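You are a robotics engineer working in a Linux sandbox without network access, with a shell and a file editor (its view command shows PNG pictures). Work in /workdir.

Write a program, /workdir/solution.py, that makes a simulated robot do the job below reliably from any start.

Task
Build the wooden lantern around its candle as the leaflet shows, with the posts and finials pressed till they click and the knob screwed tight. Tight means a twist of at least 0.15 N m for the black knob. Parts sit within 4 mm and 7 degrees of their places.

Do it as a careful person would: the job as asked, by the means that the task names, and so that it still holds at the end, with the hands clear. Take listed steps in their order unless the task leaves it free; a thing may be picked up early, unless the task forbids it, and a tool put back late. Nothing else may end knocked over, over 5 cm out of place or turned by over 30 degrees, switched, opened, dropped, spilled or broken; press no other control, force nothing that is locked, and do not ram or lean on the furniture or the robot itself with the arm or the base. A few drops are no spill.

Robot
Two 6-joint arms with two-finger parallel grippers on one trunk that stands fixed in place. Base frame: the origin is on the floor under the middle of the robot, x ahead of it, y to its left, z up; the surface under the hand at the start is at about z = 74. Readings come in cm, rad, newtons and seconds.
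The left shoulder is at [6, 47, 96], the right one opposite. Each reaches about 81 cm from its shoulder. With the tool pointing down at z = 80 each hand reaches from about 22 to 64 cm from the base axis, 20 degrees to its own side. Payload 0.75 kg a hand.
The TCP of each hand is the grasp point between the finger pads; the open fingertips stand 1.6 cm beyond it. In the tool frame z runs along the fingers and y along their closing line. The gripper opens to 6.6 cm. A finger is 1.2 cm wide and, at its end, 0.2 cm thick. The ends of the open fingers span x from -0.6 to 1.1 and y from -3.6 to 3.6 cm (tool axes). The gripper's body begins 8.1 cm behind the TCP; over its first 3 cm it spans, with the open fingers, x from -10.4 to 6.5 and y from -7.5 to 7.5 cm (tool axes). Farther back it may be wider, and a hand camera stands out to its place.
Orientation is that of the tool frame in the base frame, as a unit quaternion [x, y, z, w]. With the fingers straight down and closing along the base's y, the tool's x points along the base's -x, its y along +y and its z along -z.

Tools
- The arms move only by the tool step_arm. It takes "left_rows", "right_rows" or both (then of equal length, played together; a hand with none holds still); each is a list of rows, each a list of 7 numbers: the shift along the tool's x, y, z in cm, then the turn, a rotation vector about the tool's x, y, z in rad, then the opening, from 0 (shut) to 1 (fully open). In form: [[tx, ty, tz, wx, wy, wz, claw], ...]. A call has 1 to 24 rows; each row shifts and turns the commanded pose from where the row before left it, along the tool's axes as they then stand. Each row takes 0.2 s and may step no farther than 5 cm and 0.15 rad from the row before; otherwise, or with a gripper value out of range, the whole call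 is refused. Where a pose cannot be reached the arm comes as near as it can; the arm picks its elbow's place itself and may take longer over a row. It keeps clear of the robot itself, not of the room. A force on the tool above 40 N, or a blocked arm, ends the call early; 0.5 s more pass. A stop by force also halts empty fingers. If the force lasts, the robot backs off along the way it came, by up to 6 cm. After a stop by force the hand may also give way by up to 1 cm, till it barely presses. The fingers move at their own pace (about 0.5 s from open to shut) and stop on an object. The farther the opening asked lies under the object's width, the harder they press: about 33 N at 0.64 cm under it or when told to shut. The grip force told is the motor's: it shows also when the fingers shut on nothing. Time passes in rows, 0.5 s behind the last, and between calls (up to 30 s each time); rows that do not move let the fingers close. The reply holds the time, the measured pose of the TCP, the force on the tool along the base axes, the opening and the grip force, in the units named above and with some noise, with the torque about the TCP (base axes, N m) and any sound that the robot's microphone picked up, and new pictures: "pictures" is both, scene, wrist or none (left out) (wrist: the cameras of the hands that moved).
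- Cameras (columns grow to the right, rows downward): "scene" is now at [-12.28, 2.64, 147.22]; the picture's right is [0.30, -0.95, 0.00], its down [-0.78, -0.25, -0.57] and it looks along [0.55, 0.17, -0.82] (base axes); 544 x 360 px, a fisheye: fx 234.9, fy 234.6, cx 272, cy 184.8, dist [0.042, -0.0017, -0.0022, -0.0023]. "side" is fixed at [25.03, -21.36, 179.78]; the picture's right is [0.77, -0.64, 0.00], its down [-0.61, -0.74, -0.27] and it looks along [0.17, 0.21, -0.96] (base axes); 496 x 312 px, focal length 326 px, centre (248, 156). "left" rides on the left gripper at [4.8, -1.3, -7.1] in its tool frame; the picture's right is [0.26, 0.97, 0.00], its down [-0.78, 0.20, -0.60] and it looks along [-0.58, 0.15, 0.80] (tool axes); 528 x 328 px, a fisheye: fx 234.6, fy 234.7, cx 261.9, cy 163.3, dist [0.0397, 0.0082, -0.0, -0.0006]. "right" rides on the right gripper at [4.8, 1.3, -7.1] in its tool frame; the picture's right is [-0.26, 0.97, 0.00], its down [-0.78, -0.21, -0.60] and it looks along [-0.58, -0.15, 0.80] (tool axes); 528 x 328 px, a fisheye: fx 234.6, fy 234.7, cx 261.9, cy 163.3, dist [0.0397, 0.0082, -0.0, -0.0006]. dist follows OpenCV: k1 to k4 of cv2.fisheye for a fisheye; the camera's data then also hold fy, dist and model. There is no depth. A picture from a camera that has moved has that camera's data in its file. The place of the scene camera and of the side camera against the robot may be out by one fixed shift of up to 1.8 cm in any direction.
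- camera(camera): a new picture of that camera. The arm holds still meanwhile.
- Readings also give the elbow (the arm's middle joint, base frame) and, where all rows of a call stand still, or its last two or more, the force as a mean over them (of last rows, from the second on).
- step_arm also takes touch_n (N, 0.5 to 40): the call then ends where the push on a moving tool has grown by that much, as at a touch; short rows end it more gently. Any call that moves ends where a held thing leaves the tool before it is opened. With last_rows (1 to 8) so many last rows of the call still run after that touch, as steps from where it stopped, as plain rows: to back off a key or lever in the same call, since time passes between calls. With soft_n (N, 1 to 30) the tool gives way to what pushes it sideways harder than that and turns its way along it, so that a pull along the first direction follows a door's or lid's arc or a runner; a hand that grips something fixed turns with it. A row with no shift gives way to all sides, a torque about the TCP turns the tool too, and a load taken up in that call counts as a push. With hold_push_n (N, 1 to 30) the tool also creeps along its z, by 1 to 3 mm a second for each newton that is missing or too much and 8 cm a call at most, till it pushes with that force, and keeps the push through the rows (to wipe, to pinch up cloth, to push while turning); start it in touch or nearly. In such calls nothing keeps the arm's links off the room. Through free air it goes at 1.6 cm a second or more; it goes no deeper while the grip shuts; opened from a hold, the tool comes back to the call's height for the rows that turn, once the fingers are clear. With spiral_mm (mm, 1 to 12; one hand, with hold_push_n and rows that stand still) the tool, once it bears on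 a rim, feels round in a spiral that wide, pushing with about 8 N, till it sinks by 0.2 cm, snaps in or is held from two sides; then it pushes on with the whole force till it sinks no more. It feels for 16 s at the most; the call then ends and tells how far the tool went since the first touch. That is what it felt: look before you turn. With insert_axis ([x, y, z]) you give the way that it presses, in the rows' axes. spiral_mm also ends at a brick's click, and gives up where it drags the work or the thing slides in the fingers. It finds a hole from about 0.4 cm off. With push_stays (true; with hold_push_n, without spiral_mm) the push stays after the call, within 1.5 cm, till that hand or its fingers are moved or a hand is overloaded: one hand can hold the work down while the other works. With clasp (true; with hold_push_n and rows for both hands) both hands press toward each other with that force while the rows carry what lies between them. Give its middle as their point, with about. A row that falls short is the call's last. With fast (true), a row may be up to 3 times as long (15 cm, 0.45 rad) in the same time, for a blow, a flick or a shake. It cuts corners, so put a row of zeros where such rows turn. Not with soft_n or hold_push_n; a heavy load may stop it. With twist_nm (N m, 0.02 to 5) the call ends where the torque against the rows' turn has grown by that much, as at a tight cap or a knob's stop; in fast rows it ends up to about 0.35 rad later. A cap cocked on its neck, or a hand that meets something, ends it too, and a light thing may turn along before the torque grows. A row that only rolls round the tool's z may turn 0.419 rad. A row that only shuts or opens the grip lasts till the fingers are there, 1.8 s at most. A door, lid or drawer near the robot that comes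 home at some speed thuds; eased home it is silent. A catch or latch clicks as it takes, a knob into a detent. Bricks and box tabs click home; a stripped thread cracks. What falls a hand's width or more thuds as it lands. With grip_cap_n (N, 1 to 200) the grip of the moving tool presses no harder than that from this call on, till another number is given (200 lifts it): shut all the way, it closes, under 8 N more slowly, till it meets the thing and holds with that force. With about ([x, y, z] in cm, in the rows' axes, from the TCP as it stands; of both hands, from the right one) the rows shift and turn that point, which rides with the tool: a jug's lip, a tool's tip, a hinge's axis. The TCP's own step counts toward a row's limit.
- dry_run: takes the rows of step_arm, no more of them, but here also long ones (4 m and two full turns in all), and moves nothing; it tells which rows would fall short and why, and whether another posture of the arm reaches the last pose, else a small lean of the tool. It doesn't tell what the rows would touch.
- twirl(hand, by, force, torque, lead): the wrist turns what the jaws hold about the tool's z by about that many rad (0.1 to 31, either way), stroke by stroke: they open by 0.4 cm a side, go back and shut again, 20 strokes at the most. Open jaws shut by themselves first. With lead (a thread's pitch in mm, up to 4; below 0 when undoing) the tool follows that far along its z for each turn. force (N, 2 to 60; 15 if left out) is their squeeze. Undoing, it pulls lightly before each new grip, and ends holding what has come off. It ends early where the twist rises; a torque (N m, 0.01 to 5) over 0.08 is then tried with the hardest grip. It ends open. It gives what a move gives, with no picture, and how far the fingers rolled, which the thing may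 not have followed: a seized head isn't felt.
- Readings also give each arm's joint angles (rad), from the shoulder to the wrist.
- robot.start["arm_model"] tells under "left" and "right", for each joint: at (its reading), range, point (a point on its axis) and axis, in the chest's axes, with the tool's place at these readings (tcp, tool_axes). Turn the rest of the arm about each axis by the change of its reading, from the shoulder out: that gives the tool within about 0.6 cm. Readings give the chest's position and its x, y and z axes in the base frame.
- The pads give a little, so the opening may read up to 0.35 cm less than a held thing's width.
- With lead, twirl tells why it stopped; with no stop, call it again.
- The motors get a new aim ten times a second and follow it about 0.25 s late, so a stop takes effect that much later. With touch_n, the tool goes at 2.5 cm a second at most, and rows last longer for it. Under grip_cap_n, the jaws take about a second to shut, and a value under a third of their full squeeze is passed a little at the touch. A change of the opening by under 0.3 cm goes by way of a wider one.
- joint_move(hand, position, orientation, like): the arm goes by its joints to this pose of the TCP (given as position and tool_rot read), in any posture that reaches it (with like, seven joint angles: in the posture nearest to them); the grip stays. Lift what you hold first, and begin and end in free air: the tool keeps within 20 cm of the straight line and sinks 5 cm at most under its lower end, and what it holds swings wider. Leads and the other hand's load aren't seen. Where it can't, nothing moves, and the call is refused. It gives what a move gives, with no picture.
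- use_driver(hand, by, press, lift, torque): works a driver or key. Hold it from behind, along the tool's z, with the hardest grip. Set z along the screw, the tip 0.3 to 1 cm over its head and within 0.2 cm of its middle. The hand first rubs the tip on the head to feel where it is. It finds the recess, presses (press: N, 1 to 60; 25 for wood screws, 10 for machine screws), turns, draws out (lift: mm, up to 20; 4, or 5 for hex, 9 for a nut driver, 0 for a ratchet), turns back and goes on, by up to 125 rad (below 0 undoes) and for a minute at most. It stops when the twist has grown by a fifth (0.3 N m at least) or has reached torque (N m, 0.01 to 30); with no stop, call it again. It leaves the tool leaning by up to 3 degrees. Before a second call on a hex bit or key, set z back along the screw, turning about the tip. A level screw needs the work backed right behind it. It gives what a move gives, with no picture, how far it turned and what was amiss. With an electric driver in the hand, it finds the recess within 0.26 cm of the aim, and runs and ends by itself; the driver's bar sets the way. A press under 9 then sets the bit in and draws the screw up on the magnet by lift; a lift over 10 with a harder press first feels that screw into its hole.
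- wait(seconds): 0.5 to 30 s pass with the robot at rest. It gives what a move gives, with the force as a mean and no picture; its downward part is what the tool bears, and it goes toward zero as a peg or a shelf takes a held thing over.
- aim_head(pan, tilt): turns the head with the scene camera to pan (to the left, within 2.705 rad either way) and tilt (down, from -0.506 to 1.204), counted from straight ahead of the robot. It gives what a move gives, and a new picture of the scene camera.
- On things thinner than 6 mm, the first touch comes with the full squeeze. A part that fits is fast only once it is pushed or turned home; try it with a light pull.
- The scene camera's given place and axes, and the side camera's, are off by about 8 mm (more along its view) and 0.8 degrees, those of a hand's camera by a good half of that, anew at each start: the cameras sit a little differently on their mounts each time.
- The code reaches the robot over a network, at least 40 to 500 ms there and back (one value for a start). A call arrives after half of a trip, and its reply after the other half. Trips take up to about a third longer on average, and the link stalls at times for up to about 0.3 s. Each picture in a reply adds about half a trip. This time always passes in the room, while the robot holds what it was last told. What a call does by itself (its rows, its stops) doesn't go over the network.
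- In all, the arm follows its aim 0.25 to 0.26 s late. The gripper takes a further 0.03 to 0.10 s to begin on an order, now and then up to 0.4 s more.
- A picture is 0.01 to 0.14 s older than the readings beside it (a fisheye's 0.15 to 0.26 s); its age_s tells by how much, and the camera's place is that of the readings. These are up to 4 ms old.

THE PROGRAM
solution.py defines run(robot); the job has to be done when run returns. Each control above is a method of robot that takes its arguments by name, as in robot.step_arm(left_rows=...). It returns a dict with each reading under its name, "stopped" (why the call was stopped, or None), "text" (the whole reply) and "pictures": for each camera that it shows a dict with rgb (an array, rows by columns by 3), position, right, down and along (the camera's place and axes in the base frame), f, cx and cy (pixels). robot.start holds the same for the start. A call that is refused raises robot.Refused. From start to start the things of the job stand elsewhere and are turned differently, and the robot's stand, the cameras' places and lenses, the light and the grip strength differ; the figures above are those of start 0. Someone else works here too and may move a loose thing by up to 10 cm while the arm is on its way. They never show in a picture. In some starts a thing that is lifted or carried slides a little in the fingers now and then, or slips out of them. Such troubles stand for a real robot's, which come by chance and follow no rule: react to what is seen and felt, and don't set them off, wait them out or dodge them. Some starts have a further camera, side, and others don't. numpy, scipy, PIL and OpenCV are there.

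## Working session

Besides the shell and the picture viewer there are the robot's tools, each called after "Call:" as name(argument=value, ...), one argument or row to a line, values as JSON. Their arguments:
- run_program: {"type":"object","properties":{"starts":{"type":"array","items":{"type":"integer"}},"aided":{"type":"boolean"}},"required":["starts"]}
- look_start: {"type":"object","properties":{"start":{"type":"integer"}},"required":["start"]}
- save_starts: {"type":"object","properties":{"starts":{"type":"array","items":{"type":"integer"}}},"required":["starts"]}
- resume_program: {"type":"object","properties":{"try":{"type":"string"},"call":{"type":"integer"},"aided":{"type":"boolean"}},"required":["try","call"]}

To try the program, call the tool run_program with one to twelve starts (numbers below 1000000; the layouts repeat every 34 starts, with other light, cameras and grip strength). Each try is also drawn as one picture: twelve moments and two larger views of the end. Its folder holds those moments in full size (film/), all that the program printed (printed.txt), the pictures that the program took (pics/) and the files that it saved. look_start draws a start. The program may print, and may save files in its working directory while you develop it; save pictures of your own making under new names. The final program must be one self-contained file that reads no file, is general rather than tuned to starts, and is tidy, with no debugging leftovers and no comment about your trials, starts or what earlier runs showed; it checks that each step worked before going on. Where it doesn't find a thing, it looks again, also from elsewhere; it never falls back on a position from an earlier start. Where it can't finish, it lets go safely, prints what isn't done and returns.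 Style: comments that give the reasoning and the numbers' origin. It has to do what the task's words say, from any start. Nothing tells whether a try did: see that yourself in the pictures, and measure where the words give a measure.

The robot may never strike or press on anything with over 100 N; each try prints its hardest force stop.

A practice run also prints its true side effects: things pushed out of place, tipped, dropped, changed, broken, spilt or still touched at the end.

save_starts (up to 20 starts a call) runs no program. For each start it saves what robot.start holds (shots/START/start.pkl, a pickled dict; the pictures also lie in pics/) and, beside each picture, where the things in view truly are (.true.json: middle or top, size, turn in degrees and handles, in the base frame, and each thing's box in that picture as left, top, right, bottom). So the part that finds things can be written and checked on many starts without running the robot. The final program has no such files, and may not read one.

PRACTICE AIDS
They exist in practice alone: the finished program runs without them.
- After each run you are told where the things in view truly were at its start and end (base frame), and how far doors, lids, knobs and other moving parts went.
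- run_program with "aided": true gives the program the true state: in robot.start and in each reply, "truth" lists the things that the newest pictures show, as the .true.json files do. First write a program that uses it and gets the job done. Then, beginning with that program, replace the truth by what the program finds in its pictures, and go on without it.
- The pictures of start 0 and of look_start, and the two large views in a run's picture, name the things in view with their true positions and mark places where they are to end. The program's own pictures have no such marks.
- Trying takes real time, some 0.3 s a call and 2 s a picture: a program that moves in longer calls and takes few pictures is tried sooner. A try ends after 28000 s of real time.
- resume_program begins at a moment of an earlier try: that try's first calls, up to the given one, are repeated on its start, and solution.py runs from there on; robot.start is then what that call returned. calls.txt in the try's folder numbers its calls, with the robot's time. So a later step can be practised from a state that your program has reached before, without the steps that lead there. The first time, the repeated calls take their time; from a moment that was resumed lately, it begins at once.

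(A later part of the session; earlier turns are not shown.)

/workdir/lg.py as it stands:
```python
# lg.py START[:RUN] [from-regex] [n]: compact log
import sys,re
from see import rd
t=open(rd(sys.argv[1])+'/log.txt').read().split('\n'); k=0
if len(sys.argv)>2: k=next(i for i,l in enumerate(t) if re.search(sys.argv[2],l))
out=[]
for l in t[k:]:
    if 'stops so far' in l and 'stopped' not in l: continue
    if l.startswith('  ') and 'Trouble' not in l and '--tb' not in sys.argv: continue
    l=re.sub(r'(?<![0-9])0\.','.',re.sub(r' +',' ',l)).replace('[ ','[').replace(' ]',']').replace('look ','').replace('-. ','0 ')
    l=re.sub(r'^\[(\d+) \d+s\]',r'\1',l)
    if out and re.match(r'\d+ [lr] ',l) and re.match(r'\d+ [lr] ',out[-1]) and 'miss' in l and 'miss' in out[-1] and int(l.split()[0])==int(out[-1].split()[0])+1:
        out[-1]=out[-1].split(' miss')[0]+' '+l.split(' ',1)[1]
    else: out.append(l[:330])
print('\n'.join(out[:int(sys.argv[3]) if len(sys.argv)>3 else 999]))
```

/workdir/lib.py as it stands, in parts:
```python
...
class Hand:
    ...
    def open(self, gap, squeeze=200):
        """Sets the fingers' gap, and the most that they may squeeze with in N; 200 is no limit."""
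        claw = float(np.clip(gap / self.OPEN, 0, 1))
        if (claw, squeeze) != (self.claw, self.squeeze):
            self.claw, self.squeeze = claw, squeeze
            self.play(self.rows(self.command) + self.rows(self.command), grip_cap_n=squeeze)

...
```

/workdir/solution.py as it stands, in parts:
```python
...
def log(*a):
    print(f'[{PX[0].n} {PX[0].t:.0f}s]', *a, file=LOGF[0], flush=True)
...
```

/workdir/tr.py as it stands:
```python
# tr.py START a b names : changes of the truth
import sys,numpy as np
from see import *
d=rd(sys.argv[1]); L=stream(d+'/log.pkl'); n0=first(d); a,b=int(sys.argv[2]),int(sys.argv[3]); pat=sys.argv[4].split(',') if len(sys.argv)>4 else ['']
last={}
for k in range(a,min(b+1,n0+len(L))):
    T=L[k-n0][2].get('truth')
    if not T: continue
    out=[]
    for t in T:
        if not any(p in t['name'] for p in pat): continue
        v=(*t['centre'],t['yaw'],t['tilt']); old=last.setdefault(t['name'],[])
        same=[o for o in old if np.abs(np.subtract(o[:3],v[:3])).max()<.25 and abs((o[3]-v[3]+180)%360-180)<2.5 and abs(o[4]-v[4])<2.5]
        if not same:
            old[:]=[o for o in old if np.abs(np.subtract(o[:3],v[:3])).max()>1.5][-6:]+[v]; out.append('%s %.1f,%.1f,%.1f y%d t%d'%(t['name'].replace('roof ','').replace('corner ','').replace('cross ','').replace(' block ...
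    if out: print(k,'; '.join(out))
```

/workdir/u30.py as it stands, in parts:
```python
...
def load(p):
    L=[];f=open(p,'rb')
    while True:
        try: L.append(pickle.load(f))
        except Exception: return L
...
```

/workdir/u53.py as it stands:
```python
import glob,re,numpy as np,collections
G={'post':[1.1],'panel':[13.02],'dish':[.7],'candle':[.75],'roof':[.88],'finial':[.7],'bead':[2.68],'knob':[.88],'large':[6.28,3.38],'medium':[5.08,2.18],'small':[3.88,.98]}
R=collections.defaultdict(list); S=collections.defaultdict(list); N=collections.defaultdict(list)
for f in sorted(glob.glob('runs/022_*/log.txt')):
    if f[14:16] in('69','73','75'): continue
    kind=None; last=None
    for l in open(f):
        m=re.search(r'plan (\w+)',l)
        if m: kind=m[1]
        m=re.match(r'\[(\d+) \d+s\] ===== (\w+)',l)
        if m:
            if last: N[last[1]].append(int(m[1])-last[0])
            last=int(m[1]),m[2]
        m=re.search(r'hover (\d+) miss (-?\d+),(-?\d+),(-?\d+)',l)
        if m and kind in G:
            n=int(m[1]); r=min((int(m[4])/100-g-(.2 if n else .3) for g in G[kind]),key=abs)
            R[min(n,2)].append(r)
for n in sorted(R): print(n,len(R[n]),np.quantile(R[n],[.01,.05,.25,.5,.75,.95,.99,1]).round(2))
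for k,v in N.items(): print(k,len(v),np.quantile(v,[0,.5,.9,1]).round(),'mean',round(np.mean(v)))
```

View /workdir/v/b.png

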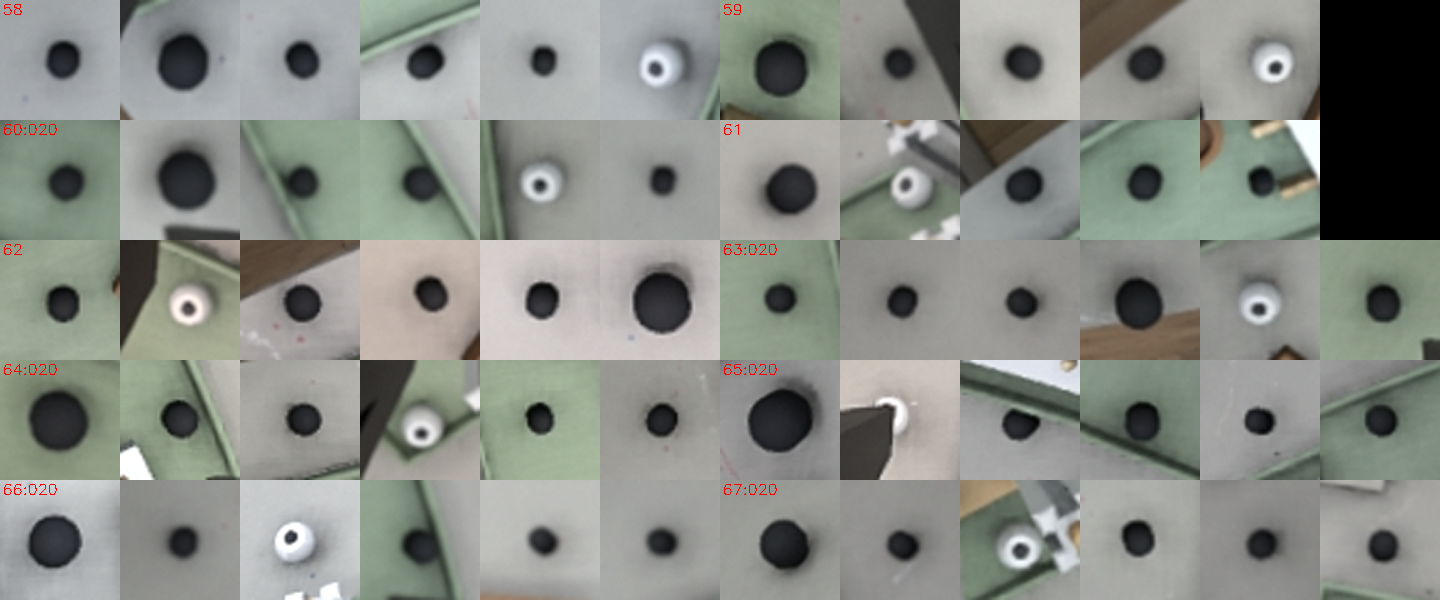

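```bash
cd /workdir; export OMP_NUM_THREADS=1; python lg.py 86 '^\[566 ' 8; python see.py 86 571 572 --sc=2.2 --crop=120,30,420,260 --cols=2; grep -h found runs/020_start59/log.txt runs/020_start61/log.txt runs/023_start82/log.txt runs/023_start89/log.txt | cut -c1-250; python - <<'E'
import pickle
for n in (25,27):
    th,f=pickle.load(open(f'layouts/{n}.pkl','rb'))
    print(n,[(T[:3,3].round(1).tolist()) for k,T,p in th if k=='finial'])
E
```

```text
566 r .78 medi .69/42 l .89 medi .70/35 miss -3,2,1/9,0,-5 in -6,-2,30
571 r .88 medi .85/60 
572 l .84 medi .45/49 
572 left medium block miss -4,-5,40/0,0,-6
572 ===== small block cpu 152 min 29
572 X new Trouble('no hand can bring the small block to its place') < step add plan
572 ===== small block cpu 156 min 29
572 X new Trouble('no hand can bring the small block to its place') < step add plan
[41 98s] found 11 of 12 [('roo', 54.5, -30.0), ('can', 58.5, -43.9), ('lar', 38.1, -11.0), ('kno', 40.3, 26.7), ('sma', 39.0, -42.2), ('fin', 35.5, -58.7), ('med', 48.0, -20.5), ('dis', 62.1, -57.5), ('fin', 35.7, -21.8), ('fin', 28.3, -35.3), ('bea'
[31 79s] found 10 of 12 [('roo', 54.4, -16.0), ('can', 45.7, -44.5), ('sma', 29.9, -27.8), ('kno', 61.3, 6.4), ('bea', 64.6, 36.8), ('med', 43.0, -18.4), ('fin', 28.8, -35.1), ('fin', 36.0, -32.2), ('fin', 56.9, -26.3), ('lar', 51.6, 12.2)]
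[37 103s] found 11 of 12 [('roo', 54.8, -25.4), ('can', 38.6, -29.0), ('med', 41.1, -9.8), ('kno', 32.2, 1.4), ('fin', 51.8, -12.6), ('fin', 25.9, -3.4), ('sma', 32.1, -25.4), ('fin', 30.3, -39.3), ('dis', 39.9, -50.3), ('fin', 28.8, -47.1), ('lar', 
[40 124s] found 0 of 1 []
[42 130s] found 0 of 1 []
[45 140s] found 0 of 1 []
[48 156s] found 0 of 1 []
[50 163s] found 0 of 1 []
[641 1455s] found 0 of 1 []
[644 1464s] found 0 of 1 []
[648 1482s] found 0 of 1 []
[651 1495s] found 0 of 1 []
[654 1504s] found 0 of 1 []
[657 1514s] found 0 of 1 []
[805 1831s] found 0 of 1 []
[807 1836s] found 0 of 1 []
[810 1848s] found 1 of 1 [('bea', 26.5, 24.9)]
[37 87s] found 11 of 12 [('roo', 50.6, -20.4), ('can', 41.2, -47.9), ('kno', 29.4, -2.4), ('sma', 34.5, -10.5), ('med', 36.4, -34.7), ('fin', 38.8, -41.4), ('lar', 31.3, -20.0), ('dis', 45.2, -37.5), ('fin', 31.1, -46.3), ('fin', 50.7, -46.8), ('fin'
[40 104s] found 0 of 1 []
[42 109s] found 0 of 1 []
[45 119s] found 0 of 1 []
[47 124s] found 0 of 1 []
[49 129s] found 0 of 1 []
[520 932s] found 0 of 1 []
[523 940s] found 0 of 1 []
[527 955s] found 0 of 1 []
[529 960s] found 0 of 1 []
[532 969s] found 0 of 1 []
[534 977s] found 1 of 1 [('bea', 49.7, 31.3)]
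25 [[43.3, -4.5, 74.0], [35.6, -58.6, 74.0], [35.7, -21.7, 74.0], [28.3, -35.2, 74.0]]
27 [[42.1, -31.8, 74.5], [57.0, -26.2, 74.5], [28.8, -35.0, 74.0], [36.0, -32.1, 74.5]]
```

View /workdir/v/a.png

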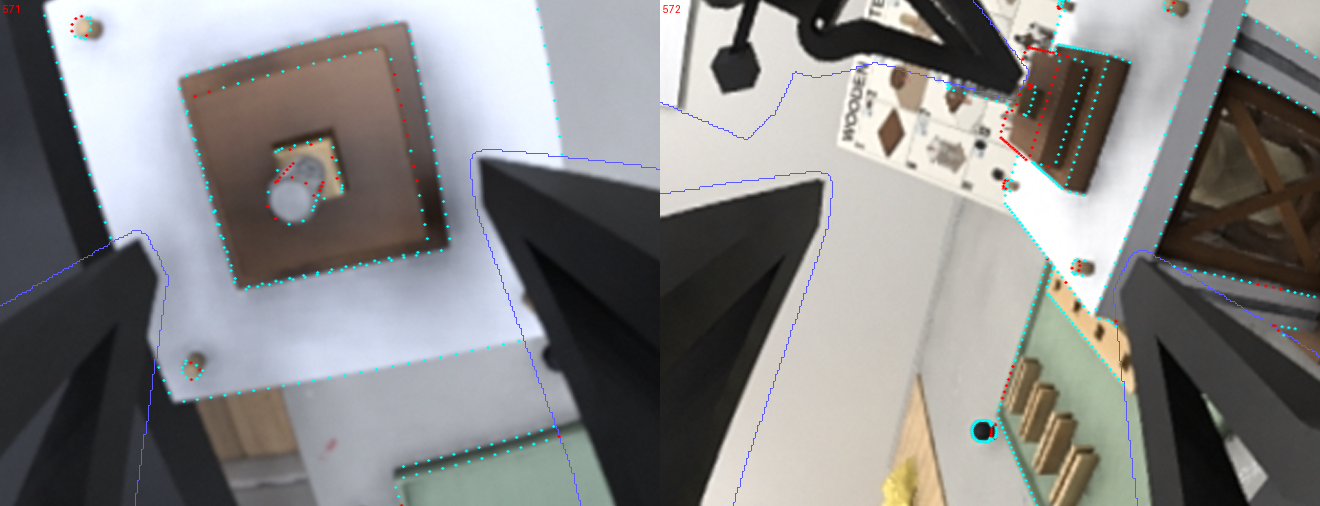

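```bash
cd /workdir; cat > u66.py <<'E'
import sys,re,glob
for d in sorted(glob.glob(f'runs/{sys.argv[1]}_start*')):
    out=[]; on=False; n0=0
    for l in open(d+'/log.txt'):
        m=re.match(r'\[(\d+) (\d+)s\] (.*)',l)
        if not m: continue
        n,t=int(m[1]),m[3].strip(); w=t.split()
        if w[0]=='=====':
            if on: out.append('[+%d]'%(n-n0))
            on=w[1]=='knob'; n0=n
        elif on:
            if w[0]=='shut': out.append('|g%s'%w[1])
            elif w[0]=='roll' and out and out[-1]!='back':
                if float(w[1])<-2.5 or abs(float(w[1])-last)>1.5 and float(w[1])<last: continue
                out.append('%d'%round(100*float(w[3])))
            elif w[0]=='centred': out.append('h%s'%w[3])
            elif w[0]=='X': out.append('X')
            elif w[0]=='left': out.append(t)
            if w[0]=='roll': last=float(w[1])
            if w[0]=='shut': last=-9
    print(d[-2:],' '.join(out).replace('0.','.'))
E
python u66.py 023
```

```text
80 |g2.48 X [+16] |g2.84 5 h.79 |g2.86 0 h.67 |g2.79 1 h.53 |g2.91 3 h.40 |g2.74 4 h.29 |g2.71 4 h.18 |g2.85 1 5 4 4 3 2 7 7 2 3 8 7 4 h.10 |g2.84 3 4 3 4 4 7 18 24 21 31 left knob miss 5,0,0/-1,0,0 [+140]
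81 |g2.77 left knob miss 17,-6,1/0,1,0 |g2.88 0 h.74 |g2.84 2 h.64 |g2.87 2 h.53 |g2.91 4 h.43 |g2.88 4 h.29 |g2.91 1 h.20 |g2.84 3 3 6 6 1 5 2 4 5 2 5 3 0 h.12 |g2.87 2 4 2 2 7 4 26 29 22 31 left knob miss 2,-1,7/0,-1,0 [+151]
82 |g2.89 3 h.69 |g2.93 3 h.59 |g2.87 4 h.47 |g2.87 5 h.35 |g2.9 3 h.25 |g2.89 5 10 0 4 5 -1 1 5 6 7 3 5 2 h.18 |g2.83 5 4 4 6 7 6 3 4 2 2 1 3 6 h.10 |g2.86 4 2 3 -1 2 13 13 16 20 22 25 30 left knob miss 2,-3,5/0,0,0 [+140]
83 |g2.8 4 h.80 |g2.86 2 h.76 |g2.88 2 h.73 |g2.85 2 h.70 |g2.84 1 h.66 |g2.85 1 h.63 |g2.85 2 h.58 |g2.85 3 h.54 |g2.87 5 h.50 |g2.87 6 h.46 |g2.88 2 h.41 |g2.9 0 h.38 |g2.82 3 h.34 |g2.83 3 h.31 |g2.87 3 h.28 |g2.88 4 h.25 |g2.88 4 h.23 |g2.85 2 2 1 2 1 h.20 |g2.78 3 6 3 8 3 h.15 |g2.76 4 7 1 3 7 h.12 |g2.77 2 9 25 28 34 28 left knob miss 4,2,6/-1,0,0 [+218]
84 |g2.88 0 h.75 |g2.93 2 h.68 |g2.91 2 h.58 |g2.88 4 h.47 |g2.9 2 h.37 |g2.92 3 h.23 |g2.84 4 3 10 4 5 3 4 2 2 6 6 7 3 h.14 |g2.85 4 7 3 -1 1 2 4 3 5 1 3 1 3 h.06 |g2.89 3 3 6 1 2 5 5 8 3 4 1 3 4 h-.04 |g2.85 5 3 7 5 3 16 19 26 23 31 left knob miss 3,-3,-9/0,-1,0 [+168]
85 |g2.89 left knob miss 25,-7,0/0,0,0 |g2.88 5 h.76 |g2.86 6 h.64 |g2.86 2 h.53 |g2.91 8 h.42 |g2.9 3 h.32 |g2.89 3 h.23 |g2.88 4 3 4 3 5 6 4 2 5 6 4 3 4 h.13 |g2.88 4 8 0 1 2 12 13 18 19 22 18 25 left knob miss 2,0,6/0,0,0 [+150]
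86 |g2.85 4 h.74 |g2.67 4 h.62 |g2.77 3 h.52 |g2.76 3 h.44 |g2.76 6 h.33 |g2.89 3 h.22 |g2.83 4 5 3 5 2 4 5 3 2 5 1 5 2 h.10 |g2.86 2 4 2 8 5 4 10 0 3 1 7 3 4 h.04 |g2.84 4 3 3 7 6 3 7 8 5 6 3 5 5 h-.03 |g2.85 2 3 3 3 9 30 33 38 40 left knob miss 1,0,-13/0,-2,0 [+160]
87 |g2.88 3 h.70 |g2.87 5 h.59 |g2.89 1 h.49 |g2.88 6 h.39 |g2.92 5 h.29 |g2.88 6 h.18 |g2.84 3 3 4 3 3 6 4 2 1 4 4 2 4 h.11 |g2.88 3 2 6 7 10 19 20 22 19 13 12 1 38 37 38 30 left knob miss 1,1,3/-1,-2,0 [+128]
88 |g2.78 3 h.75 |g2.91 7 h.62 |g2.91 2 h.50 |g2.89 4 h.40 |g2.92 3 h.30 |g2.9 8 h.21 |g2.85 1 3 4 6 0 4 4 5 3 -2 4 5 4 h.09 |g2.85 7 0 3 8 4 12 13 19 20 21 25 left knob miss 1,1,5/-1,-1,0 [+123]
89 |g2.65 -3 h.73 |g2.78 7 h.63 |g2.81 3 h.52 |g2.89 4 h.41 |g2.9 4 h.29 |g2.86 5 h.22 |g2.84 2 5 1 2 7 -3 -1 2 5 4 3 8 6 h.14 |g2.86 6 6 6 6 5 1 17 22 20 21 26 left knob miss 3,0,3/-2,1,0 [+127]
90 |g2.88 2 h.73 |g2.83 4 h.62 |g2.86 1 h.52 |g2.84 7 h.41 |g2.88 1 h.31 |g2.91 3 h.23 |g2.81 6 -1 3 5 6 3 3 1 3 5 1 5 3 h.10 |g2.84 5 7 -1 4 1 9 30 31 35 32 left knob miss 3,-1,1/-1,0,0 [+128]
91 |g2.77 2 h.77 |g2.9 5 h.64 |g2.78 5 h.54 |g2.89 3 h.43 |g2.76 8 h.33 |g2.9 6 h.25 |g2.86 2 6 3 3 5 2 3 3 2 1 3 5 5 h.16 |g2.83 4 2 1 4 3 6 5 2 28 38 42 31 left knob miss 2,2,2/-2,-1,0 [+127]
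```

```bash
cd /workdir; python lg.py 88 'plan bead' 20; python tr.py 88 40 80 bead; python lg.py 87 '^\[56[0-9] .*look' 24; python tr.py 87 555 620 plate; python lg.py 87 '^\[69[0-9] .*plan' 12;  python tr.py 87 600 720 small; grep -h "heard" runs/023_start*/log.txt | grep -o "heard: [a-z, ]*" | sort | uniq -c
```

```text
41 plan bead right cost 5.3 tilt -.2 open 3.8 lean .00 [41.12 1.13 74.] -> [52. -20.91 74.] q [.97 1.04 -.13 .96 -2.57] [.77 1.46 .14 .76 2.53]
44 r .94 bead .95/48 off [-.07 .14 -10.71]
47 r .85 bead .90/72 off [-.16 -.04 -2.29]
49 r .87 bead .89/72 off [-.11 .07 .12]
50 shut 2.37 200
52 r .81 bead .81/54 in -3,-9,-9
56 r .91 bead .83/53 miss 6,-10,126/-12,15,0 in -4,-12,-26
58 sink .70 up .24 miss -6,-5,15/0,3,0
59 sink .11 up .35 miss -6,-4,16/0,3,0
63 r .81 bead .38/71 off [-.33 -.06 -3.14]
64 r .82 bead .42/71 off [-.24 -.19 -3.15]
64 X new Missing('the bead is not where it was') < step move_base make_room carry_out transfer put confirm
66 ===== base cpu 32 min 4
68 r .93 
68 found 1 of 1 [('bea', 52.0, -20.8)]
68 plan medium block right cost 7.3 tilt .0 open 5.9 lean .00 [33.56 -8.23 73.99] -> [46. -41.89 74.5] q [.73 1.53 -.03 .9 -1.09] [.55 1.88 -.02 .73 -.84]
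71 r .94 medi .96/81 off [-.1 . -11.14]
74 r .93 medi .91/84 off [.03 -.11 -2.36]
76 r .89 medi .87/86 off [.07 -.06 -.05]
77 shut 4.38 200
40 bead 41.0,0.8,74.9 y-22 t0
51 bead 41.1,1.0,77.5 y-22 t1
53 bead 47.2,-9.6,82.3 y-176 t21
54 bead 51.6,-20.9,87.7 y13 t1
55 bead 51.8,-21.4,76.0 y8 t1
57 bead 51.6,-21.4,75.4 y8 t1
58 bead 51.6,-21.4,74.9 y8 t1
563 r .81 roof .94/123 off [-.05 . -11.07]
566 r .85 roof .81/102 off [-.13 .08 -4.93]
568 r .79 roof .69/96 off [.01 -.06 -.08]
569 shut 1.15 200
571 r .88 roof .84/48 in -1,-3,-2
572 ! step_arm ['stopped in row 10 (right hand): the held thing left the tool; the commanded pose is now the measured one']
572 X new Trouble('the right arm was stopped: stopped in row 10 (right hand): the held thing left the tool; the commanded pose is now the measured one') < step add carry_out transfer put travel follow play
575 r .72 roof .16/99 off [-1.9 .44 -18.9]
576 r .72 roof .18/98 off [-1.89 .45 -18.88]
576 X recover Missing('the roof is not where it was') < recover confirm
576 ===== roof cpu 143 min 32
579 r .82 
579 found 1 of 1 [('roo', 51.3, -25.9)]
579 plan roof right cost .0 tilt .1 open 2.5 lean .00 [51.28 -25.94 75.81] -> [35.11 -3.02 89.02] q [.64 1.52 .01 .81 .23] [.58 1.16 .1 1.26 -.52]
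581 r .85 roof .93/124 off [.02 -.11 -10.82]
584 r .89 roof .87/103 off [-.04 .08 -5.02]
586 r .78 roof .67/98 off [.16 .01 .05]
588 r .80 roof .71/96 off [-.01 .03 .01]
589 shut 1.13 200
591 r .85 roof .82/48 in 2,-1,6
594 r .85 roof .82/48 l .88 roof .87/135 miss -6,-12,194/-1,0,-6 in 1,-2,7
596 hover 0 miss 8,2,108/-6,-2,3 aim 0,0
597 r .86 roof .82/48 l .89 roof .87/136 miss 8,2,108/-6,-2,3 in 1,-2,7
599 hover 1 miss -11,2,106/6,3,2 aim 0,0
555 plate 50.5,-29.5,79.4 y18 t7
570 plate 50.5,-29.5,81.6 y18 t7
572 plate 51.9,-25.6,79.6 y16 t1
590 plate 51.8,-25.6,81.8 y16 t1
592 plate 36.9,-4.0,96.5 y82 t0
593 plate 35.7,-3.0,94.8 y86 t0
596 plate 35.8,-2.8,93.9 y87 t0
605 plate 35.7,-2.9,93.4 y87 t0
606 plate 35.8,-2.8,92.9 y87 t0
693 plan small block right cost 2.5 tilt .2 open 4.6 lean .00 [52.87 -46.59 74.51] -> [35.12 -2.97 92.98] q [.69 1.58 -.22 .83 1.84] [.5 1.24 .15 1.17 -.55]
696 r .92 smal .98/53 off [.06 -.03 -10.91]
699 r .30 smal .00/57 off [.08 .1 -2.36]
699 X new Missing('the small block is not where it was') < step add carry_out transfer begin take approach expect
702 ===== small block cpu 168 min 39
704 r .92 
704 found 1 of 1 [('sma', 58.6, -41.9)]
704 plan small block right cost 2.4 tilt .2 open 4.6 lean .00 [58.56 -41.87 74.5] -> [35.12 -2.97 92.97] q [.74 1.48 .03 .66 .1] [.5 1.24 .15 1.17 -.55]
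707 r .91 smal .99/53 off [-.04 .03 -10.97]
710 r .85 smal .93/57 off [-.04 .03 -2.31]
712 r .77 smal .78/58 off [.03 .12 .04]
713 shut 3.07 200
600 small 53.6,-46.3,75.1 y-179 t0
698 small 59.2,-41.7,75.1 y-178 t0
714 small 59.3,-41.6,77.6 y-177 t0
716 small 36.0,-3.1,101.4 y-94 t1
717 small 35.6,-2.8,98.7 y-93 t1
720 small 35.7,-2.8,97.6 y-93 t1
      2 heard: pop
     97 heard: snap
      1 heard: thud, thud
```

```bash
cd /workdir; python u61.py 023 post | cut -c1-150 | awk '$2+0>44 || NF==1' | tr '\n' ';' | sed 's/;\([0-9][0-9]\);/\n\1/g'; echo; python u61.py 023 panel | sed 's/ s1.5\/[-.0-9]*//g; s/ s1.0\/[-.0-9]*//g' | cut -c1-200 | awk '$2+0>52 || NF==1'; python u53.py 023 2>&1 | tail -15
```

```text
80;  304 +54 l:t.3 g1.92 h s.7/.12 s.7/.04 s.7/.44 s-1.0/-.12 f[...] h h s.5/.28 h h s.6/.21 h h s.6/.12 s.7/.15 <SNAP> s.5/.34
8182;  241 +60 l:t.3 g1.92 h s.7/-.16 s.7/.05 s.7/.47 s-1.1/.07 f[...] h s.7/.29 h h h h s.5/.22 h h s.6/.36 h s.6/.12 s.7/.12 <SNAP> s.5/.59
8384
8586;  234 +50 l:t.1 g1.95 h s.7/.01 s.7/-.02 s.7/.62 s-1.2/-.04 f[.02..2] h h h h h h s.5/-.00 s.7/-.01 <SNAP> s.5/.29
87  261 +57 l:t.3 g1.91 h s.7/.01 s.7/.03 s.7/.51 s-1.1/.09 f[...] h h h h s.6/.41 h s.5/.35 h s.5/.36 h s.5/-.03 s.7/.12 <SNAP> s.5/.44
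8889
9091;
80
  399 +57 l:t.3 g.37 h h s.7/.48 w.38 h h h h h s.7/-.30 s.7/-.23 s.5/.09
81
82
83
84
85
86
87
88
89
  379 +62 l:t.0 g.41 h h h h h s.7/.55 w.51 h h s.7/-.48 s.7/-.37 s.5/.30
90
91
2 374 [-2.51 -2.45 -0.2  -0.04  0.04  0.16  0.27  0.45]
survey 9 [35. 41. 44. 55.] mean 41
base 10 [ 8. 68. 92. 98.] mean 67
dish 9 [26. 32. 40. 47.] mean 33
candle 9 [27. 32. 37. 39.] mean 32
post 36 [ 25.  34.  50. 155.] mean 42
panel 36 [ 37.  54. 102. 290.] mean 67
roof 9 [30. 33. 35. 35.] mean 33
large 12 [30. 39. 59. 63.] mean 42
medium 13 [ 0. 39. 47. 56.] mean 35
small 11 [ 6. 41. 50. 55.] mean 36
bead 13 [  0.  31. 136. 227.] mean 50
knob 17 [ 14.  36. 148. 199.] mean 65
finial 9 [ 0. 28. 37. 38.] mean 19
look 1 [0. 0. 0. 0.] mean 0
```

```bash
cd /workdir; ls; wc -l src/*.py
```

```text
build.py
bundle.pkl
cal21.pkl
cal32.pkl
cl.sh
crop.py
dev.py
dims.py
exl.py
exp
fake.py
harness.py
kin.py
lag.py
layouts
lg.py
lib.py
lib_fake
lib_pl
lib_rp
lr.py
mp.py
opt.py
pall.sh
pics
pl.py
pl_old.py
rp.py
runs
see.py
shots
solution.py
src
start0
sub.py
sv.py
t1.py
t2.py
t20.py
t21.py
t22.py
t3.py
t4.py
t5.py
t6.py
t7.py
t8.py
tools.py
tr.py
u1.py
u10.py
u11.py
u12.py
u13.py
u14.py
u15.py
u16.py
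u17.py
u18.py
u19.py
u2.py
u20.py
u21.py
u22.py
u23.py
u24.py
u25.py
u26.py
u27.py
u3.py
u30.py
u31.py
u32.py
u33.py
u4.py
u40.py
u41.py
u42.py
u43.py
u44.py
u5.py
u50.py
u51.py
u52.py
u53.py
u6.py
u60.py
u61.py
u62.py
u63.py
u64.py
u65.py
u66.py
u7.py
u8.py
u9.py
v
vis0.py
x.sh
   193 src/a_geometry.py
   233 src/b_shapes.py
   428 src/c_vision.py
   176 src/d_finding.py
   124 src/e_room.py
   257 src/f_hand.py
   253 src/g_bench.py
   318 src/h_plan.py
   548 src/i_job.py
  2530 total
```

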